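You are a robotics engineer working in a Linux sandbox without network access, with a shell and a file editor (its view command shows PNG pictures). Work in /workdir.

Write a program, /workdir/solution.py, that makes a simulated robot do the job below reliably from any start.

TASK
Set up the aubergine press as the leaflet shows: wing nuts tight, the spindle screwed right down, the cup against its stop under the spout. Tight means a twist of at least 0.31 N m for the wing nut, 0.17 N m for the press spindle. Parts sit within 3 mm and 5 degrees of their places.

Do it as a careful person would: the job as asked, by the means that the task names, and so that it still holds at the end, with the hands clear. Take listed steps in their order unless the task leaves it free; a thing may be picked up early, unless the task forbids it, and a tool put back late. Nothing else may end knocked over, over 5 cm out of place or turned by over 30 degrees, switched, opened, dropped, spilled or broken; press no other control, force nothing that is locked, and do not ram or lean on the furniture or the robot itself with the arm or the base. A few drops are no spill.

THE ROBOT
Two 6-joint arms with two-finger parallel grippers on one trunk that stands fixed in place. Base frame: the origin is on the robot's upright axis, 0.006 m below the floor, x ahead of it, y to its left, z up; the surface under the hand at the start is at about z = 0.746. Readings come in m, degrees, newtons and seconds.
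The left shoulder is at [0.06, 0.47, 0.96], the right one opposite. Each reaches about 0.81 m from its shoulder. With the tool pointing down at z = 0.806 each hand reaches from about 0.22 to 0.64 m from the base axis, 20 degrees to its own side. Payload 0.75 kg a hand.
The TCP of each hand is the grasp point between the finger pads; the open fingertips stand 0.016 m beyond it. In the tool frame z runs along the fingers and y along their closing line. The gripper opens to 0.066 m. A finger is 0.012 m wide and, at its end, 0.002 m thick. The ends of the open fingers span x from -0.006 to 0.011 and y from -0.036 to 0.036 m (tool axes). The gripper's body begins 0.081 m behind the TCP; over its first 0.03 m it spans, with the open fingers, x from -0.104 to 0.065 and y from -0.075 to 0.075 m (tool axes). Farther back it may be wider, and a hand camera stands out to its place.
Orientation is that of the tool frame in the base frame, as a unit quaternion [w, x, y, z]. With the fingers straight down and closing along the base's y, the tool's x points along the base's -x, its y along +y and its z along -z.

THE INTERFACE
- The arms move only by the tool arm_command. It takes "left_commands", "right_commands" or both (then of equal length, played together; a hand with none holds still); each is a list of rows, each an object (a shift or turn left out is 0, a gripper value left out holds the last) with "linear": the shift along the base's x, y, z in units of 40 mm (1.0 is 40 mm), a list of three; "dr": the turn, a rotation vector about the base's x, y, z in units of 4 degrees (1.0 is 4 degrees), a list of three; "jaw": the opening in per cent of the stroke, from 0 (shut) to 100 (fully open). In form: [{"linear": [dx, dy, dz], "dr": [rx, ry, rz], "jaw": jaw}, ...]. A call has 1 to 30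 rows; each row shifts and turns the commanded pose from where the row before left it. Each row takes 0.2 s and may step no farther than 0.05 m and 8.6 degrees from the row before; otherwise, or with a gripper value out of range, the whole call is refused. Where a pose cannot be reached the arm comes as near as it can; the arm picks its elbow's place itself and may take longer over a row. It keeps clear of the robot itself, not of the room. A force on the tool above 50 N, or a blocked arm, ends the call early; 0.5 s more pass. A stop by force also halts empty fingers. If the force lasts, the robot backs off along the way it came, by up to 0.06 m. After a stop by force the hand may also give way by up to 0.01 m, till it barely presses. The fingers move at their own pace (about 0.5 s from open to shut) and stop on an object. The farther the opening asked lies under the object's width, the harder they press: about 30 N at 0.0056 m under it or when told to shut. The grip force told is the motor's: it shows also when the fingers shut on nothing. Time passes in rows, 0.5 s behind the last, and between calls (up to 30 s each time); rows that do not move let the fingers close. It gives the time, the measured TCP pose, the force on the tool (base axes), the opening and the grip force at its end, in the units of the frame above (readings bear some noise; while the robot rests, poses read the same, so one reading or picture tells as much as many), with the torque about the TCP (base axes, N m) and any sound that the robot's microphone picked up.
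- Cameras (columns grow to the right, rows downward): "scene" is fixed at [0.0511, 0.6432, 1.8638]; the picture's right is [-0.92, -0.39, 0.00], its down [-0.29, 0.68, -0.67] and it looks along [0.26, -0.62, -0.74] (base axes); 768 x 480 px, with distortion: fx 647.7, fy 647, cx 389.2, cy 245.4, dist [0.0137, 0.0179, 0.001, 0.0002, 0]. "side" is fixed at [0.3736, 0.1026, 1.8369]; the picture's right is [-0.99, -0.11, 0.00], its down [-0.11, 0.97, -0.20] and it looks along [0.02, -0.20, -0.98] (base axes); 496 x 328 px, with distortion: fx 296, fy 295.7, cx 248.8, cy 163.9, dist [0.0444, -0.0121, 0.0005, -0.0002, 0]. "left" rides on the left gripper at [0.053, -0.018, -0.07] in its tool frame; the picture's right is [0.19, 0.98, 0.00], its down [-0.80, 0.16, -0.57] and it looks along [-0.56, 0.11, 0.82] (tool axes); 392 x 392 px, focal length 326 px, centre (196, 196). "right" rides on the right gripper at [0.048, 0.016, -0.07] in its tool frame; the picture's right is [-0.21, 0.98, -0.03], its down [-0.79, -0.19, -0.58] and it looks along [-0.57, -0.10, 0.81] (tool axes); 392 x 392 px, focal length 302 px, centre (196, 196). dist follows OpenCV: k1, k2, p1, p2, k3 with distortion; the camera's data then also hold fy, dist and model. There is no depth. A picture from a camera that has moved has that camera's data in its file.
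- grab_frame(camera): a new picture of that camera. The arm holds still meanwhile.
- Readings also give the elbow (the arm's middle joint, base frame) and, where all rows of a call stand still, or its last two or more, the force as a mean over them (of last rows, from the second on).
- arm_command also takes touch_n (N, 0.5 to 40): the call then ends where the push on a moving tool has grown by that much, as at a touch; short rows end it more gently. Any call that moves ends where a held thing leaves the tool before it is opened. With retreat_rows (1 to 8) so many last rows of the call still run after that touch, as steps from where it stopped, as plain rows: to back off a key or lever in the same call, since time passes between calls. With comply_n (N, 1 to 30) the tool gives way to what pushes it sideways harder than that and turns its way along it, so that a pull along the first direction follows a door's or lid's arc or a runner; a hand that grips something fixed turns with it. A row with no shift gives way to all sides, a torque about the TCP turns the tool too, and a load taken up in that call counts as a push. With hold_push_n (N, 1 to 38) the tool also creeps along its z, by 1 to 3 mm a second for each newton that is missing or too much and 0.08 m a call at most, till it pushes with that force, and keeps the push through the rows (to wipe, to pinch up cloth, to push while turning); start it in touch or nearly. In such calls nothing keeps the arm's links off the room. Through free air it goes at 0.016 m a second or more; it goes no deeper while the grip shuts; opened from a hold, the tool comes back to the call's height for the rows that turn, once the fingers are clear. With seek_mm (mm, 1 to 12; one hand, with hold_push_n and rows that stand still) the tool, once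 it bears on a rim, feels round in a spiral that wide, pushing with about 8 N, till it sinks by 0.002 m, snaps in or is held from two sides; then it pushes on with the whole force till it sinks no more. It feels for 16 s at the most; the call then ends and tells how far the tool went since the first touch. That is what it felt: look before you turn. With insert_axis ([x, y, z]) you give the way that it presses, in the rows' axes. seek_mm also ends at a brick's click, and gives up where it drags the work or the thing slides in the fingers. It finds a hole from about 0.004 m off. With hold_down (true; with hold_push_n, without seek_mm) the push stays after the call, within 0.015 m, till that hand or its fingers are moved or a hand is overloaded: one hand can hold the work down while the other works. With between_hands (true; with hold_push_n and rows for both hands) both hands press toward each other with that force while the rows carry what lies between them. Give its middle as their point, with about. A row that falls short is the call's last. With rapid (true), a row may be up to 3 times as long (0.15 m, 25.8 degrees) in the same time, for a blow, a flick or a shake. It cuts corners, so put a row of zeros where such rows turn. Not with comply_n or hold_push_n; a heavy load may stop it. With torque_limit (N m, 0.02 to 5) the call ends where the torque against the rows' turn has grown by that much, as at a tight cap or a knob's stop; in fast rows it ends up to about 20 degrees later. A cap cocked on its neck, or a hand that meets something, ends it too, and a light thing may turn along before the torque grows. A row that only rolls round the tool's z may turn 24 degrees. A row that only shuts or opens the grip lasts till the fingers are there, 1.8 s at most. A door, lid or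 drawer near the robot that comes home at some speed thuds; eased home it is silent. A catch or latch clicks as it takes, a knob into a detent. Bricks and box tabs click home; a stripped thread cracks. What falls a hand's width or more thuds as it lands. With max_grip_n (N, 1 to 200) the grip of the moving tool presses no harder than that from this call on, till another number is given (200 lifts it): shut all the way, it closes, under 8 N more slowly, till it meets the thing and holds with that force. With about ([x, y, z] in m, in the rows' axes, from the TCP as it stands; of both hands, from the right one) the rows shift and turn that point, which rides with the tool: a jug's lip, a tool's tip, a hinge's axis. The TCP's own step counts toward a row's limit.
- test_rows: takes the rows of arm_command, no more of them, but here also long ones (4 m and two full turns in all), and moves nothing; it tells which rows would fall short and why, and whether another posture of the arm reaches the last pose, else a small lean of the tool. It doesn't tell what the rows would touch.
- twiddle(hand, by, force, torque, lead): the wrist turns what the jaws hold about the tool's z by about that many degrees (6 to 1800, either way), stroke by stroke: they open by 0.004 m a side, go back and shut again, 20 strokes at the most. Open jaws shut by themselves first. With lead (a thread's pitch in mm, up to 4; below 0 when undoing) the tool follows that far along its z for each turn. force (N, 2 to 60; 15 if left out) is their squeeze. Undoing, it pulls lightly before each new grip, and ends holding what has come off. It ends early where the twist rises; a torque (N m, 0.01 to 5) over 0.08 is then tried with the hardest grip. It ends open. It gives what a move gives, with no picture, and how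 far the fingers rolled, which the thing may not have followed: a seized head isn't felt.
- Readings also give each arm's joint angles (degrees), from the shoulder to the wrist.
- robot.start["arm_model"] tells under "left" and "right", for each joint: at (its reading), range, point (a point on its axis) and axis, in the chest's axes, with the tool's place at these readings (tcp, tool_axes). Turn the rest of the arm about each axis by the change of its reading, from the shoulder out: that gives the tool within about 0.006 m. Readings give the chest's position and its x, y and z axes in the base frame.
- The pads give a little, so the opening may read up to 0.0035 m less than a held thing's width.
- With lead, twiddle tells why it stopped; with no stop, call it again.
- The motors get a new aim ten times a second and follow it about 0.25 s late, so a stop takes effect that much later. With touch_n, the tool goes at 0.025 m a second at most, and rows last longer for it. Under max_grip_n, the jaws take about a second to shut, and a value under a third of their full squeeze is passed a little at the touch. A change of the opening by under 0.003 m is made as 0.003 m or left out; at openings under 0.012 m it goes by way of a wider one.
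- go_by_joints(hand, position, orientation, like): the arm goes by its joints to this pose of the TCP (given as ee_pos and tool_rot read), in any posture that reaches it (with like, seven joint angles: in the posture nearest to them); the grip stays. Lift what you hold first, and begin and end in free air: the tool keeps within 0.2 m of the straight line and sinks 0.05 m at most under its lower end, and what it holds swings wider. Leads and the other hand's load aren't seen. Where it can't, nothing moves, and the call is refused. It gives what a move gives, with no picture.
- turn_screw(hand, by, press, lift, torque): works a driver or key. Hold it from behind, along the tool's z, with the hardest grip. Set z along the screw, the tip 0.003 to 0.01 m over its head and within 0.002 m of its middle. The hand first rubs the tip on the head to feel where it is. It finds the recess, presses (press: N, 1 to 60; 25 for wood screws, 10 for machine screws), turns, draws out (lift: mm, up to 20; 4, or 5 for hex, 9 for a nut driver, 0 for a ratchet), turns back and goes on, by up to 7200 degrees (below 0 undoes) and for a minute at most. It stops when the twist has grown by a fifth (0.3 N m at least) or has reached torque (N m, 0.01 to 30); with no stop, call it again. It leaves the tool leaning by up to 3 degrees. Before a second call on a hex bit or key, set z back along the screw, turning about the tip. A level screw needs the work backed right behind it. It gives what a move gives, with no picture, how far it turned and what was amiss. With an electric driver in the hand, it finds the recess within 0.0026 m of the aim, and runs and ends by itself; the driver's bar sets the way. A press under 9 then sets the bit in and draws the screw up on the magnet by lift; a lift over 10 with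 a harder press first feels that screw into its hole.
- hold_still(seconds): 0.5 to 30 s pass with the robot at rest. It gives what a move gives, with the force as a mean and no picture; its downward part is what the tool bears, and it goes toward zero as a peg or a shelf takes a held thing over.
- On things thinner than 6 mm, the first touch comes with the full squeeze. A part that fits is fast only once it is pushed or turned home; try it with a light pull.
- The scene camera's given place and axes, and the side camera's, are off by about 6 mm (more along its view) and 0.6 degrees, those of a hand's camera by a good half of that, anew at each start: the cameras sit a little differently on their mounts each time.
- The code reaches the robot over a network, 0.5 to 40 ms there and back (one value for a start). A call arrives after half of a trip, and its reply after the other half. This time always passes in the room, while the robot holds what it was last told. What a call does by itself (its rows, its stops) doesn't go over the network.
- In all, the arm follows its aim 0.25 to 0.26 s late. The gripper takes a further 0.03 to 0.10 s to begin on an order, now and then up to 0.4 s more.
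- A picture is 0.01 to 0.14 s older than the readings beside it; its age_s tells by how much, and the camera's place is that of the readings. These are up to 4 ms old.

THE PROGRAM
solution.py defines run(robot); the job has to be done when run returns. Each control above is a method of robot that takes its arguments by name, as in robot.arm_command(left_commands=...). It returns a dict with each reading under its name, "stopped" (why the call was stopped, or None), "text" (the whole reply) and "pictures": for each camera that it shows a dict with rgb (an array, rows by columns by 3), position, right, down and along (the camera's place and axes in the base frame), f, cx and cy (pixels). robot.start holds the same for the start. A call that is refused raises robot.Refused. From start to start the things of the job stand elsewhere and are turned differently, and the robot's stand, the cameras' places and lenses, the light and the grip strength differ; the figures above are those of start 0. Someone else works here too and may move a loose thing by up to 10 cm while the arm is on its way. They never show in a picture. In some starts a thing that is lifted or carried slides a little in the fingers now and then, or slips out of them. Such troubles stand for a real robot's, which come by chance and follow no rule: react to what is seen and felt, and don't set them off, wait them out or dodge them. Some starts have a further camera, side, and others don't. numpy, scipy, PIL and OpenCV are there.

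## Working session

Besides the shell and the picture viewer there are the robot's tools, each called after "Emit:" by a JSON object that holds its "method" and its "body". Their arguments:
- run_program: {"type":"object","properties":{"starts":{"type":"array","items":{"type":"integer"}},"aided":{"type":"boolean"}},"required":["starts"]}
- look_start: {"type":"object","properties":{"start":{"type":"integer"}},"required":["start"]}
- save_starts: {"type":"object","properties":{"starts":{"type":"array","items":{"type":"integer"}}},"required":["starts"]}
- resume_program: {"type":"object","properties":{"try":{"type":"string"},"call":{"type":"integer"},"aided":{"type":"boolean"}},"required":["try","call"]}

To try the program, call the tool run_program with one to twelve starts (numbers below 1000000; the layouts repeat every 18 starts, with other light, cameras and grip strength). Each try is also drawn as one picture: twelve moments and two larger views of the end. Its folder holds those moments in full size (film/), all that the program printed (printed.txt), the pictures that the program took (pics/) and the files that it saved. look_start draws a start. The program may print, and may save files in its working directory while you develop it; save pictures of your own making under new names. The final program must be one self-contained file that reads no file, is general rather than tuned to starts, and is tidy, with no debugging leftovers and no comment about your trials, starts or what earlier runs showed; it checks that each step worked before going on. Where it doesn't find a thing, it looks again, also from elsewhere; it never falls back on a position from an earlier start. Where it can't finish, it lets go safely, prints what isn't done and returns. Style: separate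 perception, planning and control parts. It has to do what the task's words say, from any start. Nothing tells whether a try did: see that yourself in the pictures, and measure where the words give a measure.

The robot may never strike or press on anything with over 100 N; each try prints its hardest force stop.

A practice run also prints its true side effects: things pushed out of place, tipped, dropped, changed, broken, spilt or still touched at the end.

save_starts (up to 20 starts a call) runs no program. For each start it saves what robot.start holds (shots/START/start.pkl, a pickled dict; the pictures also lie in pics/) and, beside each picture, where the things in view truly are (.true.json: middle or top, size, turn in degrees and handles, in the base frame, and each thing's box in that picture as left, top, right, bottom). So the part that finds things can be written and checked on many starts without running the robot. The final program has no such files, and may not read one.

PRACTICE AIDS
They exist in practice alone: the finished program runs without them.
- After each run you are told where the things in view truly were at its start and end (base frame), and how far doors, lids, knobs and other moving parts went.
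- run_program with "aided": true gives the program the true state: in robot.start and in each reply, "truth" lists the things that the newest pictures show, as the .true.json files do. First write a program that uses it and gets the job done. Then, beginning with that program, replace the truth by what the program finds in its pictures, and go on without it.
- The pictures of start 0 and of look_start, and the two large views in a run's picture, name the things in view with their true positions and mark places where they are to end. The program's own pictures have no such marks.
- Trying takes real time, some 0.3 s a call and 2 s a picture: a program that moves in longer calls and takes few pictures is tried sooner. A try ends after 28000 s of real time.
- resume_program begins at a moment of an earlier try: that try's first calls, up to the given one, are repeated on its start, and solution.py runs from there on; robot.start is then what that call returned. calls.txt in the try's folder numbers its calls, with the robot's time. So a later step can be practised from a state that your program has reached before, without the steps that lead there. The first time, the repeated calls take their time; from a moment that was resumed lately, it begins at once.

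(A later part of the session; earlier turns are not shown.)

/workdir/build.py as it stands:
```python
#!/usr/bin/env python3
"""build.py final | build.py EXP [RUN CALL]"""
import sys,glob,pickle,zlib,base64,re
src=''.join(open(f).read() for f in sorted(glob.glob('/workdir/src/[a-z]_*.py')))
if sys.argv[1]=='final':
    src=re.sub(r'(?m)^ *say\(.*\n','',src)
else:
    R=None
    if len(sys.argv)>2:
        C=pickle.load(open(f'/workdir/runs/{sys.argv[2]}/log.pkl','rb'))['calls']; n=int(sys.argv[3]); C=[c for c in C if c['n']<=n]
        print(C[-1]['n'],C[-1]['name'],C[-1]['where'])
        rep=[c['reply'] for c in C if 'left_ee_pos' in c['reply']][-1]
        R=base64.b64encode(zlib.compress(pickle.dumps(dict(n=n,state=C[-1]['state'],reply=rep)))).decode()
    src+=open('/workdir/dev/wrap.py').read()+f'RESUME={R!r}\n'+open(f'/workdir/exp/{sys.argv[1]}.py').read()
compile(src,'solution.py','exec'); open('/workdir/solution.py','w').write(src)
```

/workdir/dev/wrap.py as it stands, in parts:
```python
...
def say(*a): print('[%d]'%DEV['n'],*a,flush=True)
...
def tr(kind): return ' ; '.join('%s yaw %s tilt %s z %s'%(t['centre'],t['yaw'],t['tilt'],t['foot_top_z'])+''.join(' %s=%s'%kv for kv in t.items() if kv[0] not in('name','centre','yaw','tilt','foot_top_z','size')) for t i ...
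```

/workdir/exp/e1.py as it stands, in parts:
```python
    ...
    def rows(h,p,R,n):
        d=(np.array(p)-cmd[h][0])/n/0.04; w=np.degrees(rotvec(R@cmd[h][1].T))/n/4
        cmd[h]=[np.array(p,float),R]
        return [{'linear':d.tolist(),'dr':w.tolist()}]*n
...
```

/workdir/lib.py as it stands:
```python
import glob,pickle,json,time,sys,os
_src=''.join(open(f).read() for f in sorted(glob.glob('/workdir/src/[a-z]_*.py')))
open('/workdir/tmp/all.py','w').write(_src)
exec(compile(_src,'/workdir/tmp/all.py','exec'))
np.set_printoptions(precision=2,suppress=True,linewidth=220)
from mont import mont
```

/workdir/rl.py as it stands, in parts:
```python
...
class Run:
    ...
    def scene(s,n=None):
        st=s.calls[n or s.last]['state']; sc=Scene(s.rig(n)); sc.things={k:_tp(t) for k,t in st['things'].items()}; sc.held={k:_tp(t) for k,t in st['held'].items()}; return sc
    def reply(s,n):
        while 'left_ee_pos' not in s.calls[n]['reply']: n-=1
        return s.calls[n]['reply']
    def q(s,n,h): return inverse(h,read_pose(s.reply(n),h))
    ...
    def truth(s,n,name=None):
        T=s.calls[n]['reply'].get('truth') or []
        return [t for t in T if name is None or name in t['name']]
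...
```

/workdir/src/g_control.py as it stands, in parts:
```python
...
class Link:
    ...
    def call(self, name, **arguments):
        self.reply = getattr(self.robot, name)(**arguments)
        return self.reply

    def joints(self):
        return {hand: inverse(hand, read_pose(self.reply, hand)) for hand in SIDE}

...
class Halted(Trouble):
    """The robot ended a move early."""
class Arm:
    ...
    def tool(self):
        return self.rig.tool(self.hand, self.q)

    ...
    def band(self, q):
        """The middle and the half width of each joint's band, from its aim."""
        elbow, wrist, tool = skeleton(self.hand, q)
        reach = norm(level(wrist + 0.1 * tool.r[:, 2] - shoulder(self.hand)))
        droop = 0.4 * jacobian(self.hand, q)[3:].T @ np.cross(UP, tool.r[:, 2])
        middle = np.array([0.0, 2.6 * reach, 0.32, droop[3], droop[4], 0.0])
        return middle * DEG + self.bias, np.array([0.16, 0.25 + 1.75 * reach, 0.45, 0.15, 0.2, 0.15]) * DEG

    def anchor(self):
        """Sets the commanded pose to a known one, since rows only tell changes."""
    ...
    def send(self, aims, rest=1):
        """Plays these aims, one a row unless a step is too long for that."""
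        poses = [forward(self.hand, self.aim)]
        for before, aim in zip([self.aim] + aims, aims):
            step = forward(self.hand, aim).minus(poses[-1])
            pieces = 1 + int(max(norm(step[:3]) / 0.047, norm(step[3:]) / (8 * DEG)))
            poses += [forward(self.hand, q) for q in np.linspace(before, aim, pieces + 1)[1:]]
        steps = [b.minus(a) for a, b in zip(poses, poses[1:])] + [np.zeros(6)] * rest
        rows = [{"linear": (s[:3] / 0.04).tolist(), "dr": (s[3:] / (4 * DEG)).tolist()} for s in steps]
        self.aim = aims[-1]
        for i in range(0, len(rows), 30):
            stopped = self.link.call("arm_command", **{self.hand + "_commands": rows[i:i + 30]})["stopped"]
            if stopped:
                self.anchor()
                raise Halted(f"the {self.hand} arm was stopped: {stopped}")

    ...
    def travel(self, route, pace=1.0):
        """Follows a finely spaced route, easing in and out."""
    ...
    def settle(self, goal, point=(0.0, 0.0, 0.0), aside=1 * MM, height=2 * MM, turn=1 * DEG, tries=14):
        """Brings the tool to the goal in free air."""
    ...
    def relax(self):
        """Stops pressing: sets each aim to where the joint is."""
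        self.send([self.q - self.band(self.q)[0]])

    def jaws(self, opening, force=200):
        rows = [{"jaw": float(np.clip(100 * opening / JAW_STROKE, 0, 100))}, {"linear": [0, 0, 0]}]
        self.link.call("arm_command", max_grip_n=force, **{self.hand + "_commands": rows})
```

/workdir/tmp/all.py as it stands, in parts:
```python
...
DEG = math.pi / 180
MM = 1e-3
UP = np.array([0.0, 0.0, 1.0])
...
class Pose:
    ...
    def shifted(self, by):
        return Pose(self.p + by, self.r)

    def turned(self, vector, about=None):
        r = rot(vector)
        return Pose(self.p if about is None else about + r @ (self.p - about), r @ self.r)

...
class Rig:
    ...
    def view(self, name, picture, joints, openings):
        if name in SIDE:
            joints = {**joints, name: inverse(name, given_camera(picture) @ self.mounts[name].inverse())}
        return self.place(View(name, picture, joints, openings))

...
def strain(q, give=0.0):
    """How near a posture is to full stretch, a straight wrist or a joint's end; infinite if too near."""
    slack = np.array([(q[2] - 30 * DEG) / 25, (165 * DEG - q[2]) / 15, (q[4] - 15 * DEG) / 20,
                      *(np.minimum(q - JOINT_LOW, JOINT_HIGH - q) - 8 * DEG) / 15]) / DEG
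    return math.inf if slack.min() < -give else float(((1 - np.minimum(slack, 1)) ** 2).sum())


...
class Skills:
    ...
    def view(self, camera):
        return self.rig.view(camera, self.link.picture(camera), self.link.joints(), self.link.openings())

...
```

Emit:
{"method": "run_program", "body": {"starts": [1,3,13,14], "aided": true}}

```text
start 1: the program ran to its end; ended at 777 s after 396 calls; force stops 0; side effects: press nut is still touched; picture: runs/008_start1/film.png
truly, at the start (base frame, m): press basket middle [0.434, 0.27, 0.787], turned -88.0 degrees; wooden plunger middle [0.599, 0.257, 0.771], turned -132.0 degrees; spacer tube middle [0.595, -0.256, 0.854], turned -71.0 degrees; spacer tube middle [0.608, -0.285, 0.854], turned -45.0 degrees; crossbar middle [0.411, -0.335, 0.758], turned -99.0 degrees; drip cup middle [0.698, 0.388, 0.768], turned -85.0 degrees; wing nut middle [0.534, 0.389, 0.76], turned -93.0 degrees; wing nut middle [0.414, 0.369, 0.76], turned -86.0 degrees; press spindle middle [0.558, -0.359, 0.799], turned -144.0 degrees
truly, at the end (base frame, m): press basket middle [0.553, 0.023, 0.856], turned -156.0 degrees; wooden plunger middle [0.554, 0.022, 0.889], turned 171.0 degrees; spacer tube middle [0.549, 0.108, 0.838], turned 27.0 degrees; spacer tube middle [0.554, -0.062, 0.838], turned 34.0 degrees; crossbar middle [0.551, 0.023, 0.921], turned -89.0 degrees; drip cup middle [0.698, 0.388, 0.768], turned -85.0 degrees; wing nut middle [0.549, 0.109, 0.943], turned 156.0 degrees; wing nut middle [0.414, 0.369, 0.76], turned -86.0 degrees; press spindle middle [0.558, -0.359, 0.799], turned -144.0 degrees; press leaflet middle [0.878, -0.083, 0.89], turned -91.0 degrees
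44] q0.83 n119 d [ 0.07  0.51 -0.09] [ 0.29 -0.3  -0.34]
[255] left 0.2426461457290061
[255] truth [0.549, 0.108, 0.838] yaw 27.0 tilt 0 z [0.764, 0.912] ; [0.554, -0.062, 0.838] yaw 34.0 tilt 0 z [0.764, 0.912]
[260] truth [0.549, 0.108, 0.838] yaw 27.0 tilt 0 z [0.764, 0.912] ; [0.554, -0.062, 0.838] yaw 34.0 tilt 0 z [0.764, 0.912] believed [557.09 -60.51 763.3 ]
[260] ===== crossbar
[260] LEG crossbar right 0.17 relay lean 20
[265]   fit#69 crossbar  [265] q0.88 n191 d [0.03 0.59 0.23] [ 0.    0.   -0.06]
[267]   fit#70 crossbar  [265, 267] q0.89 n350 d [0.15 0.09 0.04] [ 0. -0. -0.]
[271] grasp miss [ 0.24 -0.77 -1.13]
[272] opening 31.9 32.6
[274]   fit#71 crossbar right [274] q0.82 n109 d [-0.6  -0.03  0.18] [-0.24 -0.15  0.31]
[280]   fit#72 crossbar right [278, 280] q0.88 n312 d [-0.29  0.38 -0.72] [-0.02 -0.03 -0.13]
[292] left 0.497927816460084
[297] LEG crossbar left 1.12  lean 49
[302]   fit#73 crossbar  [302] q0.89 n187 d [2.25 1.26 0.31] [-0.    0.    0.02]
[304]   fit#74 crossbar  [302, 304] q0.91 n341 d [ 0.12 -0.14 -0.05] [-0.   -0.    0.01]
[309] grasp miss [-0.26  0.65 -0.95]
[310] opening 31.9 33.3
[312]   fit#75 crossbar left [312] q0.80 n111 d [-0.04  0.27  0.22] [ 0.28 -0.1  -0.01]
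[318]   fit#76 press  [316, 318] q0.73 n355 d [ 0.31  0.26 -0.52] [-0.    0.   -0.17]
[318]   fit#77 crossbar left [316, 318] q0.88 n303 d [-0.15 -0.12 -0.66] [ 0.16  0.17 -0.36]
[338]   fit#78 press  [336, 338] q0.66 n286 d [-0.46 -0.17  0.49] [-0.   -0.   -0.06]
[338]   fit#79 crossbar left [336, 338] q0.87 n286 d [1.22 0.03 2.52] [ 0.3   5.49 -0.71]
[355] left 0.7888627085993558
[355] truth [0.551, 0.023, 0.921] yaw -89.0 tilt 1 z [0.912, 0.93]
[360] truth [0.551, 0.023, 0.921] yaw -89.0 tilt 0 z [0.912, 0.93] believed [553.92  24.15 912.53]
[360] ===== first nut
[360] LEG first nut left 0.35  lean 22
[365]   fit#80 nut  [365] q0.77 n146 d [-0.66  0.49  0.5 ] [-0.    0.   -0.48]
[367]   fit#81 nut  [365, 367] q0.81 n261 d [ 0.61 -0.08 -0.62] [-0.    0.    0.13]
[376] grasp miss [1.15 0.02 0.73]
[377] opening 16.0 33.2
[379]   fit#82 nut left [379] q0.74 n95 d [ 0.9  -0.32 -1.8 ] [-0.9  -0.94  0.13]
[386]   fit#83 press  [383, 386] q0.61 n58 d [-0.27 -0.4   0.51] [ 0.    0.   -0.06]
[386]   fit#84 nut left [383, 386] q0.74 n57 d [-1.18  1.29  1.06] [ 0.37  1.69 -0.99]
[396] left -0.7037943538959948
[396] truth [0.549, 0.109, 0.943] yaw 156.0 tilt 0 z [0.932, 0.954] ; [0.414, 0.369, 0.76] yaw -86.0 tilt 0 z [0.749, 0.771]
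[396] real time 729 s, cpu 64 s

start 3: the program crashed; ended at 637 s after 321 calls; force stops 0; side effects: press spacer is still touched; picture: runs/008_start3/film.png
truly, at the start (base frame, m): press basket middle [0.425, 0.126, 0.773], turned -99.0 degrees; wooden plunger middle [0.556, 0.109, 0.756], turned -90.0 degrees; spacer tube middle [0.541, -0.276, 0.844], turned 108.0 degrees; spacer tube middle [0.549, -0.353, 0.844], turned 123.0 degrees; crossbar middle [0.331, -0.251, 0.742], turned -83.0 degrees; drip cup middle [0.682, 0.294, 0.753], turned -100.0 degrees; wing nut middle [0.59, 0.233, 0.744], turned -103.0 degrees; wing nut middle [0.476, 0.308, 0.744], turned -123.0 degrees; press spindle middle [0.558, -0.405, 0.786], turned 75.0 degrees
truly, at the end (base frame, m): press basket middle [0.554, -0.081, 0.846], turned -159.0 degrees; wooden plunger middle [0.554, -0.083, 0.881], turned -68.0 degrees; spacer tube middle [0.544, -0.17, 1.082], turned 109.0 degrees; spacer tube middle [0.567, 0.009, 0.828], turned -70.0 degrees; crossbar middle [0.331, -0.251, 0.742], turned -83.0 degrees; drip cup middle [0.682, 0.294, 0.753], turned -100.0 degrees; wing nut middle [0.59, 0.233, 0.744], turned -103.0 degrees; wing nut middle [0.476, 0.308, 0.744], turned -123.0 degrees; press spindle middle [0.558, -0.405, 0.786], turned 75.0 degrees; press leaflet middle [0.862, -0.012, 0.865], turned -95.0 degrees; peg block middle [0.557, -0.344, 0.76], turned -89.0 degrees
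[172] q0.60 n19 d [ 0.    0.42 -0.36] [-0.37  0.04  0.52]
[180]   fit#62 press  [177, 180] q0.71 n131 d [-0.24  0.03 -0.57] [ 0.    0.   -0.13]
[180]   fit#63 tube left [177, 180] q0.76 n116 d [-0.26 -0.18  0.38] [-0.09 -0.05  0.31]
[198] left 0.14374643750715044
[198] truth [0.541, -0.276, 0.844] yaw 108.0 tilt 0 z [0.765, 0.922] ; [0.566, 0.009, 0.828] yaw -71.0 tilt 1 z [0.749, 0.906]
[203] truth [0.541, -0.276, 0.844] yaw 108.0 tilt 0 z [0.765, 0.922] ; [0.567, 0.009, 0.828] yaw -70.0 tilt 0 z [0.749, 0.906] believed [569.03   7.3  748.42]
[203] ===== second tube
[203] LEG second tube right 0.23  lean 50
[209]   fit#64 tube  [209] q0.79 n103 d [-0.6  -0.81  0.62] [ 0.11 -0.12 -0.  ]
[212]   fit#65 tube  [209, 212] q0.81 n146 d [ 0.01  0.63 -0.56] [-0.22  0.01 -0.  ]
[218] grasp miss [ 0.67  0.3  -0.16]
[219] opening 18.599999999999998 32.6
[221]   fit#66 tube right [221] q0.54 n22 d [-0.11  0.64 -0.01] [-0.48  0.76  0.29]
[226]   fit#67 press  [224, 226] q0.74 n75 d [-0.12  0.07  1.21] [-0.    0.   -0.02]
[226]   fit#68 tube right [224, 226] q0.79 n120 d [-0.52  0.64  0.1 ] [ 0.18 -0.63 -0.28]
[239] left 298.4352301265872
[246]   fit#69 press  [244, 246] q0.73 n71 d [ 0.02  0.09 -0.36] [-0.  0.  0.]
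[246]   fit#70 tube right [244, 246] q0.79 n127 d [0.14 0.37 0.47] [-0.15  2.65  0.13]
[268] left 17.012027640522792
[275]   fit#71 press  [272, 275] q0.72 n72 d [-0.05 -0.35  0.06] [ 0. -0. -0.]
[275]   fit#72 tube right [272, 275] q0.82 n121 d [-0.03 -0.52  0.05] [ 0.18  0.57 -0.15]
[288] left 309.813845273571
[296]   fit#73 press  [293, 296] q0.75 n75 d [-0.19  0.62 -0.62] [-0.   -0.    0.12]
[296]   fit#74 tube right [293, 296] q0.82 n129 d [0.49 0.56 0.34] [ 0.31  1.77 -0.52]
[321] real time 611 s, cpu 58 s
Traceback (most recent call last):
  File "solution.py", line 1656, in run
    try: experiment(j)
         ~~~~~~~~~~^^^
  File "solution.py", line 1668, in experiment
    h=j.bring(st); k=PARTS[st.name]; say('truth',tr(k))
  File "solution.py", line 1602, in bring
    self.insert(leg.hand, step.base, seat, place.entry[2] - HOVER)
    ~~~~~~~~~~~^^^^^^^^^^^^^^^^^^^^^^^^^^^^^^^^^^^^^^^^^^^^^^^^^^^
  File "solution.py", line 1557, in insert
    raise Trouble("it does not go into its seat")
<run_path>.Trouble: it does not go into its seat

start 13: the program ran to its end; ended at 796 s after 383 calls; force stops 0; side effects: press nut is still touched; picture: runs/008_start13/film.png
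truly, at the start (base frame, m): press basket middle [0.422, 0.184, 0.788], turned -102.0 degrees; wooden plunger middle [0.553, 0.226, 0.771], turned -109.0 degrees; spacer tube middle [0.572, -0.237, 0.855], turned 151.0 degrees; spacer tube middle [0.567, -0.302, 0.855], turned 74.0 degrees; crossbar middle [0.379, -0.224, 0.758], turned -76.0 degrees; drip cup middle [0.644, 0.364, 0.768], turned -45.0 degrees; wing nut middle [0.436, 0.278, 0.76], turned -97.0 degrees; wing nut middle [0.492, 0.292, 0.76], turned -106.0 degrees; press spindle middle [0.614, -0.368, 0.8], turned 13.0 degrees
truly, at the end (base frame, m): press basket middle [0.552, -0.032, 0.857], turned -177.0 degrees; wooden plunger middle [0.552, -0.034, 0.891], turned -173.0 degrees; spacer tube middle [0.559, 0.055, 0.84], turned -175.0 degrees; spacer tube middle [0.543, -0.118, 0.84], turned 99.0 degrees; crossbar middle [0.551, -0.031, 0.924], turned -95.0 degrees; drip cup middle [0.644, 0.364, 0.768], turned -45.0 degrees; wing nut middle [0.436, 0.278, 0.76], turned -97.0 degrees; wing nut middle [0.558, 0.056, 0.947], turned -36.0 degrees; press spindle middle [0.614, -0.368, 0.8], turned 13.0 degrees; press leaflet middle [0.88, -0.125, 0.884], turned -97.0 degrees; peg block middle [0.588, -0.316, 0.775], turned -64.0 degrees
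0.055, 0.84] yaw -175.0 tilt 0 z [0.764, 0.915] ; [0.567, -0.302, 0.855] yaw 74.0 tilt 0 z [0.78, 0.931] believed [558.04  57.12 764.85]
[265] ===== second tube
[265] LEG second tube right 0.17  lean 50
[271]   fit#109 tube  [271] q0.82 n103 d [-0.06  0.11  0.29] [ 0.21 -0.14 -0.  ]
[274]   fit#110 tube  [271, 274] q0.83 n156 d [ 0.   -0.03 -0.07] [-0.13  0.02 -0.  ]
[279] grasp miss [-0.03 -0.19 -1.21]
[280] opening 18.5 33.3
[282]   fit#111 tube right [282] q0.67 n28 d [-0.18 -0.76 -0.17] [ 0.3  -0.14 -0.21]
[288]   fit#112 press  [285, 288] q0.74 n127 d [-0.49  0.29 -1.19] [-0.    0.    0.08]
[288]   fit#113 tube right [285, 288] q0.78 n118 d [0.48 0.5  0.48] [ 0.01  0.01 -0.04]
[304] left 0.18337127153512411
[304] truth [0.559, 0.055, 0.84] yaw -175.0 tilt 0 z [0.764, 0.915] ; [0.543, -0.117, 0.84] yaw 99.0 tilt 0 z [0.764, 0.915]
[309] truth [0.559, 0.055, 0.84] yaw -175.0 tilt 0 z [0.764, 0.915] ; [0.543, -0.117, 0.84] yaw 99.0 tilt 0 z [0.764, 0.915] believed [ 542.53 -115.38  764.24]
[309] ===== crossbar
[309] LEG crossbar right 0.80  lean 49
[314]   fit#114 crossbar  [314] q0.82 n191 d [ 0.23 -0.11 -0.21] [ 0.    0.   -0.09]
[317]   fit#115 crossbar  [314, 317] q0.86 n363 d [-0.19  0.21  0.14] [ 0.   -0.   -0.01]
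[322] grasp miss [-0.77 -0.4  -0.97]
[323] opening 32.5 33.3
[325]   fit#116 crossbar right [325] q0.83 n107 d [-0.32  0.12  0.18] [0.07 0.16 0.27]
[331]   fit#117 press  [329, 331] q0.61 n194 d [-0.06  0.21  0.39] [-0.    0.    0.12]
[331]   fit#118 crossbar right [329, 331] q0.87 n313 d [5.73 0.81 5.16] [ 0.28 -0.35  0.13]
[349] left 0.1970950202628916
[349] truth [0.551, -0.031, 0.924] yaw -95.0 tilt 0 z [0.915, 0.933]
[354] truth [0.551, -0.031, 0.924] yaw -95.0 tilt 0 z [0.915, 0.933] believed [547.64 -28.36 915.69]
[354] ===== first nut
[354] LEG first nut left 0.53  lean 34
[358]   fit#119 nut  [358] q0.78 n137 d [-0.51  0.4   0.63] [ 0.    0.   -0.33]
[360]   fit#120 nut  [358, 360] q0.76 n276 d [ 0.46  0.04 -0.53] [ 0.   0.  -0.2]
[366] grasp miss [-0.31 -0.26  0.8 ]
[367] opening 16.2 33.3
[369]   fit#121 nut left [369] q0.68 n102 d [ 1.12  0.25 -1.3 ] [ 0.72 -0.94 -1.13]
[376]   fit#122 press  [373, 376] q0.63 n51 d [-0.78  0.34  1.05] [-0.   -0.    0.14]
[376]   fit#123 nut left [373, 376] q0.64 n49 d [-2.02  0.51  1.17] [-1.18  0.43 -1.27]
[383] left -1.5054021619368332
[383] truth [0.436, 0.278, 0.76] yaw -97.0 tilt 0 z [0.749, 0.771] ; [0.558, 0.056, 0.947] yaw -36.0 tilt 0 z [0.936, 0.958]
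[383] real time 750 s, cpu 126 s

start 14: the program ran to its end; ended at 701 s after 346 calls; force stops 0; side effects: press nut is still touched; picture: runs/008_start14/film.png
truly, at the start (base frame, m): press basket middle [0.465, 0.197, 0.771], turned -139.0 degrees; wooden plunger middle [0.636, 0.17, 0.754], turned -124.0 degrees; spacer tube middle [0.548, -0.324, 0.839], turned 163.0 degrees; spacer tube middle [0.522, -0.364, 0.839], turned -27.0 degrees; crossbar middle [0.369, -0.275, 0.741], turned -98.0 degrees; drip cup middle [0.68, 0.279, 0.752], turned -124.0 degrees; wing nut middle [0.375, 0.243, 0.743], turned -70.0 degrees; wing nut middle [0.568, 0.201, 0.743], turned -76.0 degrees; press spindle middle [0.512, -0.431, 0.783], turned 139.0 degrees; peg block middle [0.532, -0.376, 0.758], turned -110.0 degrees
truly, at the end (base frame, m): press basket middle [0.554, -0.033, 0.841], turned 165.0 degrees; wooden plunger middle [0.554, -0.032, 0.874], turned -156.0 degrees; spacer tube middle [0.56, 0.054, 0.823], turned 106.0 degrees; spacer tube middle [0.546, -0.119, 0.823], turned -27.0 degrees; crossbar middle [0.553, -0.032, 0.907], turned 86.0 degrees; drip cup middle [0.68, 0.279, 0.752], turned -124.0 degrees; wing nut middle [0.375, 0.243, 0.743], turned -70.0 degrees; wing nut middle [0.56, 0.054, 0.929], turned -37.0 degrees; press spindle middle [0.512, -0.431, 0.783], turned 139.0 degrees; press leaflet middle [0.762, -0.171, 0.865], turned -95.0 degrees; peg block middle [0.532, -0.376, 0.758], turned -110.0 degrees
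.054, 0.823] yaw 107.0 tilt 0 z [0.748, 0.898] ; [0.522, -0.364, 0.839] yaw -27.0 tilt 0 z [0.763, 0.914] believed [563.71  49.68 749.35]
[223] ===== second tube
[223] LEG second tube right 0.24  lean 50
[227]   fit#64 tube  [227] q0.80 n99 d [-0.14 -1.45  0.12] [-0.4   0.14 -0.  ]
[229]   fit#65 tube  [227, 229] q0.85 n148 d [ 0.04  0.11 -0.01] [-0.12 -0.04  0.  ]
[234] grasp miss [ 0.02 -0.19  0.23]
[235] opening 18.4 31.2
[237]   fit#66 tube right [237] q0.63 n24 d [-0.    0.2   0.01] [-0.33  0.22  0.34]
[243]   fit#67 press  [240, 243] q0.81 n201 d [ 0.45 -0.15 -0.69] [0.   0.   0.13]
[243]   fit#68 tube right [240, 243] q0.83 n117 d [-0.76  0.85  0.71] [ 0.4  -0.21 -0.52]
[261] left -1.8689429878737587
[261] truth [0.56, 0.054, 0.823] yaw 107.0 tilt 0 z [0.748, 0.898] ; [0.546, -0.12, 0.823] yaw -27.0 tilt 0 z [0.748, 0.899]
[266] truth [0.56, 0.054, 0.823] yaw 107.0 tilt 0 z [0.748, 0.898] ; [0.546, -0.12, 0.823] yaw -27.0 tilt 0 z [0.748, 0.898] believed [ 552.43 -121.15  747.27]
[266] ===== crossbar
[266] LEG crossbar right 0.97  lean 44
[271]   fit#69 crossbar  [271] q0.88 n160 d [ 0.11 -0.21  0.07] [ 0.   -0.    0.01]
[273]   fit#70 crossbar  [271, 273] q0.91 n323 d [ 0.27 -0.1  -0.32] [ 0.   -0.    0.02]
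[279] grasp miss [-0.93 -0.45 -0.21]
[280] opening 32.800000000000004 31.2
[282]   fit#71 crossbar right [282] q0.78 n119 d [-0.08  0.29 -0.25] [-0.61  0.01  0.58]
[289]   fit#72 press  [287, 289] q0.74 n172 d [-0.14  0.44  0.22] [-0.    0.    0.05]
[289]   fit#73 crossbar right [287, 289] q0.90 n268 d [-0.51 -0.88  0.35] [ 0.45 -0.07 -0.33]
[305] left 0.2945174534415649
[305] truth [0.553, -0.032, 0.907] yaw 86.0 tilt 0 z [0.898, 0.916]
[310] truth [0.553, -0.032, 0.907] yaw 86.0 tilt 0 z [0.898, 0.916] believed [556.22 -33.47 900.05]
[310] ===== first nut
[310] LEG first nut left 0.68  lean 34
[314]   fit#74 nut  [314] q0.79 n136 d [-0.46 -0.65  0.54] [-0.   -0.    0.35]
[316]   fit#75 nut  [314, 316] q0.79 n265 d [ 0.82  0.17 -0.33] [-0.    0.   -0.24]
[327] grasp miss [0.65 0.55 0.83]
[328] opening 16.2 30.9
[330]   fit#76 nut left [330] q0.67 n90 d [ 0.37 -0.55 -1.05] [ 0.2  -0.74 -0.79]
[337]   fit#77 press  [334, 337] q0.37 n22 d [ 0.31 -0.69 -0.27] [ 0.    0.   -0.05]
[337]   fit#78 nut left [334, 337] q0.75 n68 d [-0.5  -0.07  1.25] [-0.85  2.03  0.09]
[346] left -1.4881774123401883
[346] truth [0.375, 0.243, 0.743] yaw -70.0 tilt 0 z [0.732, 0.754] ; [0.56, 0.054, 0.929] yaw -37.0 tilt 0 z [0.918, 0.94]
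[346] real time 651 s, cpu 59 s
```

```bash
cd /workdir && sed -n '13,75p' runs/008_start13/printed.txt | cut -c1-150; grep -h -E "SOUND|STOP" runs/008*/printed.txt; python3 -c "
from rl import *
R=Run('008_start3')
for n in list(range(227,241))+list(range(258,269)):
    c=R.calls[n]; print(n,c['where'][-14:],R.q(n,'right')/DEG,(c['state']['arms']['right']['aim']-R.q(n,'right'))/DEG,R.reply(n)['right_force'],[(t['foot_top_z'][0],t['tilt']) for t in R.truth(n,'tube')][0])
"
```

```text
[112] ===== basket
[112] LEG basket left 0.49  lean 38
[115]   fit#90 basket  [115] q0.80 n192 d [0.04 0.22 0.66] [0. 0. 0.]
[118]   fit#91 basket  [115, 118] q0.68 n282 d [-0.16 -0.21 -0.64] [0. 0. 0.]
[124] grasp miss [ 0.49  0.19 -0.55]
[125] opening 3.2 33.1
[127]   fit#92 basket left [127] q0.59 n44 d [ 0.33 -0.12  0.72] [ 0.55 -0.22  0.35]
[133]   fit#93 press  [131, 133] q0.74 n1595 d [-0.16 -0.34  0.85] [-0.   -0.   -0.02]
[133]   fit#94 basket left [131, 133] q0.77 n216 d [-1.24  0.7  -0.44] [0.75 0.09 0.86]
[146] left 0.6243058478515671
[146] truth [0.551, -0.032, 0.858] yaw -177.0 tilt 0 z [0.819, 0.897]
[151] truth [0.551, -0.032, 0.857] yaw -177.0 tilt 0 z [0.819, 0.896] believed [549.3  -31.12 820.07]
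[151] ===== plunger
[151] LEG plunger left 0.45  lean 42
[156]   fit#95 plunger  [156] q0.74 n126 d [-0.62  0.42  0.26] [-0.  0. -0.]
[158]   fit#96 plunger  [156, 158] q0.75 n174 d [ 0.12 -0.33 -0.63] [-0.  0. -0.]
[167] grasp miss [ 0.56  0.09 -0.54]
[168] opening 27.7 33.1
[170]   fit#97 plunger left [170] q0.65 n76 d [ 1.33  0.37 -0.93] [-0.22 -0.43 -0.14]
[176]   fit#98 basket  [174, 176] q0.57 n283 d [-0.14 -0.17 -0.9 ] [-0.  0. -0.]
[176]   fit#99 plunger left [174, 176] q0.83 n176 d [-2.27  0.23 -0.14] [ 0.29  0.14 -0.26]
[187] left -0.9201584023671352
[187] truth [0.552, -0.034, 0.891] yaw -173.0 tilt 0 z [0.869, 0.913]
[192] truth [0.552, -0.034, 0.891] yaw -173.0 tilt 0 z [0.869, 0.913] believed [550.43 -32.39 870.2 ]
[192] ===== first tube
[192] LEG first tube right 0.29 relay lean 50
[196]   fit#100 tube  [196] q0.82 n103 d [-0.06  0.41  0.14] [ 0.15 -0.07 -0.  ]
[198]   fit#101 tube  [196, 198] q0.85 n155 d [-0.11 -0.18  0.22] [-0.02  0.03  0.  ]
[206] grasp miss [ 0.03  0.21 -1.17]
[207] opening 17.2 32.9
[209]   fit#102 tube right [209] q0.67 n27 d [-0.05 -0.12 -0.12] [0.   0.01 0.03]
[216]   fit#103 tube right [214, 216] q0.83 n116 d [-0.58  0.1   0.7 ] [-0.15 -0.02  0.19]
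[222] left 0.5167240385576342
[227] LEG first tube left 0.39  lean 60
[232]   fit#104 tube  [232] q0.80 n103 d [1.06 3.51 0.17] [-0.01  0.07  0.  ]
[235]   fit#105 tube  [232, 235] q0.75 n145 d [-0.08  0.21 -0.16] [-0.    0.03  0.  ]
[238] grasp miss [ 0.9  -0.22 -1.02]
[239] opening 17.8 33.1
[241]   fit#106 tube left [241] q0.57 n21 d [ 0.82  0.31 -0.28] [ 0.1   0.91 -0.45]
[247]   fit#107 press  [244, 247] q0.85 n143 d [-0.16  0.07  0.01] [-0.    0.   -0.08]
[247]   fit#108 tube left [244, 247] q0.74 n118 d [-0.96 -0.18  0.35] [ 0.07 -0.97 -0.08]
[260] left -0.745770644424484
[260] truth [0.558, 0.056, 0.84] yaw -175.0 tilt 0 z [0.764, 0.915] ; [0.567, -0.302, 0.855] yaw 74.0 tilt 0 z [0.78, 0.931]
[265] truth [0.559, 0.055, 0.84] yaw -175.0 tilt 0 z [0.764, 0.915] ; [0.567, -0.302, 0.855] yaw 74.0 tilt 0 z [0.78, 0.931] believed [558.04  57.12 7
[265] ===== second tube
[265] LEG second tube right 0.17  lean 50
[271]   fit#109 tube  [271] q0.82 n103 d [-0.06  0.11  0.29] [ 0.21 -0.14 -0.  ]
[274]   fit#110 tube  [271, 274] q0.83 n156 d [ 0.   -0.03 -0.07] [-0.13  0.02 -0.  ]
[279] grasp miss [-0.03 -0.19 -1.21]
[280] opening 18.5 33.3
[282]   fit#111 tube right [282] q0.67 n28 d [-0.18 -0.76 -0.17] [ 0.3  -0.14 -0.21]
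[288]   fit#112 press  [285, 288] q0.74 n127 d [-0.49  0.29 -1.19] [-0.    0.    0.08]
[288]   fit#113 tube right [285, 288] q0.78 n118 d [0.48 0.5  0.48] [ 0.01  0.01 -0.04]
[304] left 0.18337127153512411
[304] truth [0.559, 0.055, 0.84] yaw -175.0 tilt 0 z [0.764, 0.915] ; [0.543, -0.117, 0.84] yaw 99.0 tilt 0 z [0.764, 0.915]
[309] truth [0.559, 0.055, 0.84] yaw -175.0 tilt 0 z [0.764, 0.915] ; [0.543, -0.117, 0.84] yaw 99.0 tilt 0 z [0.764, 0.915] believed [ 542.53 -115.38
[309] ===== crossbar
[309] LEG crossbar right 0.80  lean 49
[314]   fit#114 crossbar  [314] q0.82 n191 d [ 0.23 -0.11 -0.21] [ 0.    0.   -0.09]
[317]   fit#115 crossbar  [314, 317] q0.86 n363 d [-0.19  0.21  0.14] [ 0.   -0.   -0.01]
[322] grasp miss [-0.77 -0.4  -0.97]
[323] opening 32.5 33.3
[325]   fit#116 crossbar right [325] q0.83 n107 d [-0.32  0.12  0.18] [0.07 0.16 0.27]
227 >travel>follow [ 45.29  20.61  71.59 -45.71  60.44  65.19] [-0.33 -2.92  0.31 -0.16 -0.69  0.08] [15.7, 17.3, 2.9] (0.934, 0)
228 t>settle>nudge [ 45.32  20.59  71.69 -45.77  60.46  65.38] [ 0.17 -1.29 -0.45 -0.69 -0.14  0.14] [0.0, -1.0, -2.7] (0.934, 0)
229 t>settle>nudge [ 45.4   20.63  71.58 -45.67  60.72  65.29] [ 0.12 -1.35 -0.27 -0.83 -0.38  0.37] [-3.0, -5.3, -4.5] (0.934, 1)
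230 t>settle>nudge [ 45.4   20.63  71.59 -45.84  60.69  65.74] [-0.04 -1.32 -0.36 -0.6  -0.58 -0.15] [3.3, 3.2, 1.4] (0.934, 0)
231 rt>lower>nudge [ 45.36  20.7   71.88 -46.02  60.56  66.33] [-0.    0.11 -0.63 -0.53 -0.12 -0.04] [0.4, 1.2, 5.1] (0.933, 0)
232 rt>lower>nudge [ 45.49  20.94  71.95 -46.09  60.49  66.64] [ 0.07 -0.07 -0.42 -0.65 -0.18 -0.14] [0.2, -0.2, 3.6] (0.93, 0)
233 rt>lower>nudge [ 45.53  21.28  71.84 -46.02  60.55  66.2 ] [-0.08 -0.19 -0.24 -0.78 -0.31  0.12] [-0.9, 1.7, 3.8] (0.927, 1)
234 rt>lower>nudge [ 45.42  21.76  71.9  -46.11  60.54  66.46] [-0.2  -0.32 -0.41 -0.62 -0.23  0.33] [-7.6, -7.8, -1.8] (0.922, 1)
235 rt>lower>nudge [ 45.43  22.12  71.91 -46.37  60.51  67.09] [-0.04 -0.21 -0.36 -0.46 -0.22  0.06] [-5.7, -4.2, -0.5] (0.919, 1)
236 >travel>follow [ 45.37  23.53  80.28 -50.74  53.46  75.09] [ -0.29   7.06  10.96 -14.86 -11.96  20.72] [1.0, 1.6, 5.1] (0.865, 1)
237 rt>lower>nudge [ 45.33  24.23  59.07 -43.34  69.38  58.87] [ -0.01  -0.56  20.85  -8.1  -16.12  17.05] [-14.9, -17.3, -9.9] (0.968, 4)
238 rt>lower>nudge [ 45.36  39.76  15.54 -40.93  91.6   39.01] [ -0.07 -15.26  43.18  -1.69 -22.49  18.07] [-5.1, -4.6, -1.4] (1.045, 5)
239 rt>lower>nudge [ 45.36  39.77  15.57 -40.93  91.57  39.03] [-0.04  0.7  -0.38  0.79  1.23  0.14] [-5.3, -5.3, -2.3] (1.045, 5)
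240 >travel>follow [ 45.6   25.45  48.23 -43.23  74.35  52.51] [ -0.47  -7.8   22.58  -2.48 -13.92  11.7 ] [19.2, 21.3, 10.8] (1.02, 2)
258 rt>lower>nudge [ 46.27  20.09  74.47 -50.23  58.35  68.47] [-0.31  1.43 -0.22  1.13  0.04 -0.75] [-1.9, -1.3, 3.0] (0.932, 1)
259 rt>lower>nudge [ 46.25  20.18  74.7  -50.34  58.14  68.46] [-0.3   1.57 -0.66  1.23  0.31 -0.73] [-4.1, -3.0, 2.2] (0.93, 2)
260 rt>lower>nudge [ 46.21  20.28  74.85 -50.28  57.9   68.62] [-0.28  1.55 -0.56  1.08  0.34 -0.51] [-1.9, -2.0, 2.3] (0.928, 1)
261 rt>lower>nudge [ 46.26  20.6   74.76 -50.38  57.97  68.63] [-0.37  1.34 -0.33  1.23  0.03 -0.75] [-2.5, -1.5, 2.4] (0.926, 2)
262 rt>lower>nudge [ 46.21  20.79  74.86 -50.16  58.19  69.27] [-0.27  1.4  -0.52  0.91  0.54 -0.31] [-5.0, -5.7, -1.3] (0.922, 1)
263 rt>lower>nudge [ 46.11  20.96  74.88 -50.19  58.23  69.5 ] [-0.51  1.48 -0.45  1.16  0.07 -0.43] [-1.2, -0.1, 3.0] (0.921, 1)
264 rt>lower>nudge [ 46.18  21.23  74.87 -50.31  58.41  70.02] [-0.39  1.36 -0.41  1.26 -0.06 -0.82] [-1.0, -0.8, 3.0] (0.918, 1)
265 >travel>follow [ 45.98  29.46  93.38 -71.6   42.32 101.62] [-0.57  2.63 -0.9   2.67 -0.06 -1.73] [10.6, 10.0, 6.7] (0.767, 1)
266 rt>lower>nudge [ 46.05  29.5   93.63 -72.35  42.3  102.31] [-0.39  1.32 -0.68  2.88  0.31 -1.89] [19.4, 15.3, -0.1] (0.766, 1)
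267 rt>lower>nudge [ 46.16  29.58  93.81 -73.09  42.43 103.2 ] [-0.43  1.67 -0.59  3.13  0.15 -2.17] [18.8, 13.7, 3.0] (0.766, 1)
268 rt>lower>nudge [ 46.16  29.54  93.96 -73.39  42.31 103.55] [-0.32  2.17 -0.57  2.99  0.4  -1.9 ] [18.5, 14.5, 3.2] (0.766, 1)
```

```bash
cd /workdir && python3 -c "
from rl import *
R=Run('008_start3')
for n in (236,237):
    r=R.calls[n]['reply']; print(r['text']); print({k:v for k,v in r.items() if k not in('text','truth') and not k.startswith(('left_','right_'))}); print(len(R.calls[n]['args']['right_commands']))
import collections,re
C=collections.Counter()
for s in (1,3,13,14):
    R=Run(f'008_start{s}')
    for n,c in R.calls.items():
        for l in c['reply']['text'].splitlines():
            if not l.startswith(('left_','right_','clock','chest','taken')) and 'joints allow' not in l: print(s,n,l[:200])
"; head -13 runs/008_start13/printed.txt
```

```text
clock: 504.3
left_ee_pos: [0.3944, -0.1273, 0.9693]
left_tool_rot: [0.473, 0.195, 0.856, -0.068]
left_force: [-6.9, 22.8, -1.7]
left_ft_torque: [-0.15, 0.09, -0.21]
left_opening: 0.0422
left_gripper_force: 0.1
left_joint angles: [71.7, 49.8, 0.0, 46.1, -53.1, 54.2, 66.8]
left_elbow: [0.1439, 0.2161, 1.1082]
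right_ee_pos: [0.5396, -0.161, 1.0128]
right_tool_rot: [0.425, 0.051, 0.903, -0.038]
right_force: [1.0, 1.6, 5.1]
right_ft_torque: [-0.16, 0.23, -0.3]
right_opening: 0.0184
right_gripper_force: 33.3
right_joint angles: [45.4, 23.5, 0.0, 80.3, -50.7, 53.4, 75.0]
right_elbow: [0.182, -0.3461, 1.2109]
right hand out of reach, approached as far as the arm can: row 10 (row 10: the arm would meet the other arm; short by 0.006 m and 0.0 degrees)
right joints allow a turn about the tool's z of: [100.0, 0.0]
chest position: [0.0002, -0.0001, 0.96]
chest axes: [[1.0, 0.0, 0.0], [0.0, 1.0, 0.0], [0.0, 0.0, 1.0]]
{'stopped': None, 'clock': 504.3, 'right hand out of reach, approached as far as the arm can': 'row 10 (row 10: the arm would meet the other arm; short by 0.006 m and 0.0 degrees)', "right joints allow a turn about the tool's z of": [100.0, 0.0], 'chest position': [0.0002, -0.0001, 0.96], 'chest axes': [[1.0, 0.0, 0.0], [0.0, 1.0, 0.0], [0.0, 0.0, 1.0]], 'pictures': {}}
23
clock: 505.6
left_ee_pos: [0.3943, -0.1273, 0.9693]
left_tool_rot: [0.473, 0.195, 0.856, -0.068]
left_force: [-5.5, 23.1, -1.7]
left_ft_torque: [-0.19, 0.07, -0.23]
left_opening: 0.0422
left_gripper_force: 0.1
left_joint angles: [71.7, 49.8, 0.0, 46.1, -53.1, 54.3, 66.8]
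left_elbow: [0.1439, 0.2161, 1.1082]
right_ee_pos: [0.5456, -0.1612, 1.1174]
right_tool_rot: [0.424, 0.062, 0.902, -0.052]
right_force: [-14.9, -17.3, -9.9]
right_ft_torque: [0.11, -0.28, 0.24]
right_opening: 0.0181
right_gripper_force: 33.5
right_joint angles: [45.4, 24.3, 0.0, 59.0, -43.3, 69.5, 58.8]
right_elbow: [0.185, -0.3441, 1.2091]
right joints allow a turn about the tool's z of: [110.0, -230.0]
chest position: [0.0002, -0.0001, 0.96]
chest axes: [[1.0, 0.0, 0.0], [0.0, 1.0, 0.0], [0.0, 0.0, 1.0]]
{'stopped': None, 'clock': 505.6, "right joints allow a turn about the tool's z of": [110.0, -230.0], 'chest position': [0.0002, -0.0001, 0.96], 'chest axes': [[1.0, 0.0, 0.0], [0.0, 1.0, 0.0], [0.0, 0.0, 1.0]], 'pictures': {}}
4
3 236 right hand out of reach, approached as far as the arm can: row 10 (row 10: the arm would meet the other arm; short by 0.006 m and 0.0 degrees)
3 238 right hand out of reach, approached as far as the arm can: row 3 (row 3: the arm is stretched; short by 0.023 m and 1.0 degrees)
3 239 right hand out of reach, approached as far as the arm can: row 1 (row 1: the arm is stretched; short by 0.044 m and 2.0 degrees)
3 285 right hand out of reach, approached as far as the arm can: row 7 (row 7: the arm would meet the other arm; short by 0.004 m and 0.0 degrees)
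3 287 right hand out of reach, approached as far as the arm can: row 2 (row 2: the arm is stretched; short by 0.034 m and 1.0 degrees)
3 288 right hand out of reach, approached as far as the arm can: row 1 (row 1: the arm is stretched; short by 0.045 m and 2.0 degrees)
3 289 right hand out of reach, approached as far as the arm can: row 1 (row 1: the arm is stretched; short by 0.011 m and 1.0 degrees)
3 309 right hand out of reach, approached as far as the arm can: row 1 (row 1: the arm is stretched; short by 0.015 m and 5.0 degrees)
[112] press [548.28 -29.23 749.97] -4.9 0.955
[112] leaflet [ 881.58 -122.73  750.4 ] -7.3 1.004
[112] block [ 586.14 -313.76  748.87] 116.1 0.955
[112] basket [419.12 186.51 749.91] 0.0 0.955
[112] plunger [550.86 228.26 749.5 ] 0.0 0.955
[112] crossbar [ 377.34 -221.94  749.34] 103.9 0.955
[112] cup [641.71 366.78 748.77] -0.0 0.955
[112] first tube [ 569.96 -235.18  780.1 ] 0.0 0.955
[112] second tube [ 565.27 -299.93  780.01] 0.0 0.955
[112] spindle [ 612.03 -365.68  753.89] 42.4 0.955
[112] first nut [489.1  293.79 748.96] 74.0 0.955
[112] second nut [413.64  19.25 746.89] 85.4 0.955
[112] ===== basket
```

```bash
cd /workdir && python3 - <<'EOF'
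s=open('src/g_control.py').read()
s=s.replace('''            stopped = self.link.call("arm_command", **{self.hand + "_commands": rows[i:i + 30]})["stopped"]
            if stopped:
                self.anchor()
                raise Halted(f"the {self.hand} arm was stopped: {stopped}")''','''            reply = self.link.call("arm_command", **{self.hand + "_commands": rows[i:i + 30]})
            if reply["stopped"] or "out of reach" in reply["text"]:
                self.anchor()
                raise Halted(f"the {self.hand} arm was stopped: {reply['stopped'] or 'out of reach'}")''')
open('src/g_control.py','w').write(s)
EOF
cat > exp/x2.py <<'EOF'
def rng(j,h,tool,c):
    ok=lambda a: strain(j.rig.joints(h,tool.turned(a*DEG*UP,c)))<math.inf
    lo=hi=0
    while ok(lo-3) and lo>-180: lo-=3
    while ok(hi+3) and hi<180: hi+=3
    return lo,hi
def rep(j,h,tag,kind='nut',i=0):
    a=j.arms[h]; r=j.link.reply
    say(tag,tr(kind).split(';')[i],'F',r[h+'_force'],'T',r[h+'_ft_torque'],'open %.1f'%(a.opening/MM),'aim-q',(a.aim+a.band(a.q)[0]-a.q)/DEG)
def experiment(j):
    h='left'; a=j.arms[h]; c=a.tool@j.scene.held[h].pose.p; t0=a.tool
    lo,hi=rng(j,h,t0,c); say('range',lo,hi); rep(j,h,'start')
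    a.relax(); rep(j,h,'relaxed')
    def turn(a0,a1,dz=0): a.travel([j.rig.joints(h,t0.turned(x*DEG*UP,c).shifted(dz*UP)) for x in np.linspace(a0,a1,20)],0.6)
    A=np.linspace(0,lo,4)
    for x,y in zip(A,A[1:]): turn(x,y,-0.001); rep(j,h,'turned %d'%y)
    a.jaws(0.066); rep(j,h,'opened')
    s=min(lo+90,hi)
    for k in range(6):
        dz=0.005 if k%2==0 else -0.001
        turn(lo,s,dz); a.settle(t0.turned(s*DEG*UP,c).shifted(dz*UP)); rep(j,h,'back')
        a.jaws(0); rep(j,h,'closed'); j.view(h)
        turn(s,lo,dz); rep(j,h,'turned')
        a.jaws(0.066); rep(j,h,'opened')
    j.view('right'); say(j.link.reply['truth'])
EOF
python3 build.py x2 008_start1 396
```

```text
396 arm_command experiment>bring>insert>lower>nudge
```

Emit:
{"method": "resume_program", "body": {"try": "008_start1", "call": 396, "aided": true}}

```text
start 1: the program ran to its end; ended at 901 s after 59 calls; force stops 0; side effects: the hand isn't clear of press bar; picture: runs/009_start1/film.png
truly, at the start (base frame, m): press basket middle [0.434, 0.27, 0.787], turned -88.0 degrees; wooden plunger middle [0.599, 0.257, 0.771], turned -132.0 degrees; spacer tube middle [0.595, -0.256, 0.854], turned -71.0 degrees; spacer tube middle [0.608, -0.285, 0.854], turned -45.0 degrees; crossbar middle [0.411, -0.335, 0.758], turned -99.0 degrees; drip cup middle [0.698, 0.388, 0.768], turned -85.0 degrees; wing nut middle [0.534, 0.389, 0.76], turned -93.0 degrees; wing nut middle [0.414, 0.369, 0.76], turned -86.0 degrees; press spindle middle [0.558, -0.359, 0.799], turned -144.0 degrees
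truly, at the end (base frame, m): press basket middle [0.553, 0.023, 0.856], turned -156.0 degrees; wooden plunger middle [0.554, 0.022, 0.889], turned 171.0 degrees; spacer tube middle [0.549, 0.108, 0.838], turned 27.0 degrees; spacer tube middle [0.554, -0.062, 0.838], turned 34.0 degrees; crossbar middle [0.551, 0.023, 0.921], turned -89.0 degrees; drip cup middle [0.698, 0.388, 0.768], turned -85.0 degrees; wing nut middle [0.549, 0.109, 0.941], turned -79.0 degrees; wing nut middle [0.414, 0.369, 0.76], turned -86.0 degrees; press spindle middle [0.558, -0.359, 0.799], turned -144.0 degrees; press leaflet middle [0.878, -0.083, 0.89], turned -91.0 degrees
8 aim-q [ 0.14 -1.22 -0.03 -0.04 -0.05 -0.07]
[442] turned [0.549, 0.109, 0.941] yaw 10.0 tilt 0 z [0.931, 0.952]  F [-22.4, 10.9, -1.6] T [-0.38, -0.18, 0.18] open 41.8 aim-q [-0.19  1.18 -0.45  0.02  0.41 -0.07]
[443] opened [0.549, 0.109, 0.941] yaw 10.0 tilt 0 z [0.931, 0.952]  F [8.1, -4.5, 4.4] T [0.06, 0.31, -0.06] open 65.7 aim-q [ 0.05  1.33 -0.93  0.23  0.26  0.13]
[449] back [0.549, 0.109, 0.941] yaw 10.0 tilt 0 z [0.931, 0.952]  F [14.4, -9.7, 2.8] T [0.04, -0.03, -0.03] open 65.7 aim-q [0.24 0.   0.   0.   0.   0.35]
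[450] closed [0.549, 0.109, 0.941] yaw 9.0 tilt 0 z [0.931, 0.952]  F [11.9, -11.4, 3.3] T [0.1, 0.29, 0.03] open 15.6 aim-q [ 0.17 -0.03  0.1  -0.07 -0.01  0.29]
[453] turned [0.549, 0.109, 0.941] yaw -79.0 tilt 0 z [0.93, 0.952]  F [-23.4, 10.9, -1.8] T [-0.08, -0.61, 0.19] open 15.6 aim-q [-0.34  0.35  1.22  0.39 -0.64 -0.34]
[454] opened [0.549, 0.109, 0.941] yaw -79.0 tilt 0 z [0.93, 0.952]  F [9.4, -5.7, 6.2] T [0.24, 0.2, -0.04] open 66.1 aim-q [-0.11  0.42  0.6   0.25 -0.69 -0.03]
[455] [{'name': 'press basket', 'centre': [0.553, 0.023, 0.856], 'size': [0.091, 0.091, 0.076], 'yaw': -156.0, 'tilt': 0, 'foot_top_z': [0.818, 0.894]}, {'name': 'wooden plunger', 'centre': [0.554, 0.022, 0.889], 'size': [0.083, 0.083, 0.043], 'yaw': 171.0, 'tilt': 0, 'foot_top_z': [0.867, 0.91]}, {'name': 'spacer tube', 'centre': [0.549, 0.108, 0.838], 'size': [0.019, 0.019, 0.148], 'yaw': 27.0, 'tilt': 0, 'foot_top_z': [0.764, 0.912]}, {'name': 'spacer tube', 'centre': [0.554, -0.062, 0.838], 'size': [0.019, 0.019, 0.148], 'yaw': 34.0, 'tilt': 0, 'foot_top_z': [0.764, 0.912]}, {'name': 'crossbar', 'centre': [0.551, 0.023, 0.921], 'size': [0.205, 0.032, 0.017], 'yaw': -89.0, 'tilt': 0, 'foot_top_z': [0.912, 0.93]}, {'name': 'drip cup', 'centre': [0.698, 0.388, 0.768], 'size': [0.053, 0.052, 0.038], 'yaw': -85.0, 'tilt': 0, 'foot_top_z': [0.749, 0.787]}, {'name': 'wing nut', 'centre': [0.549, 0.109, 0.941], 'size': [0.043, 0.017, 0.022], 'yaw': -79.0, 'tilt': 0, 'foot_top_z': [0.93, 0.952]}, {'name': 'wing nut', 'centre': [0.414, 0.369, 0.76], 'size': [0.043, 0.017, 0.022], 'yaw': -86.0, 'tilt': 0, 'foot_top_z': [0.749, 0.771]}, {'name': 'press spindle', 'centre': [0.558, -0.359, 0.799], 'size': [0.053, 0.046, 0.09], 'yaw': -144.0, 'tilt': 0, 'foot_top_z': [0.754, 0.844]}, {'name': 'press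 leaflet', 'centre': [0.878, -0.083, 0.89], 'size': [0.445, 0.204, 0.281], 'yaw': -91.0, 'tilt': 0, 'foot_top_z': [0.749, 1.03]}]
[455] real time 759 s, cpu 1 s
```

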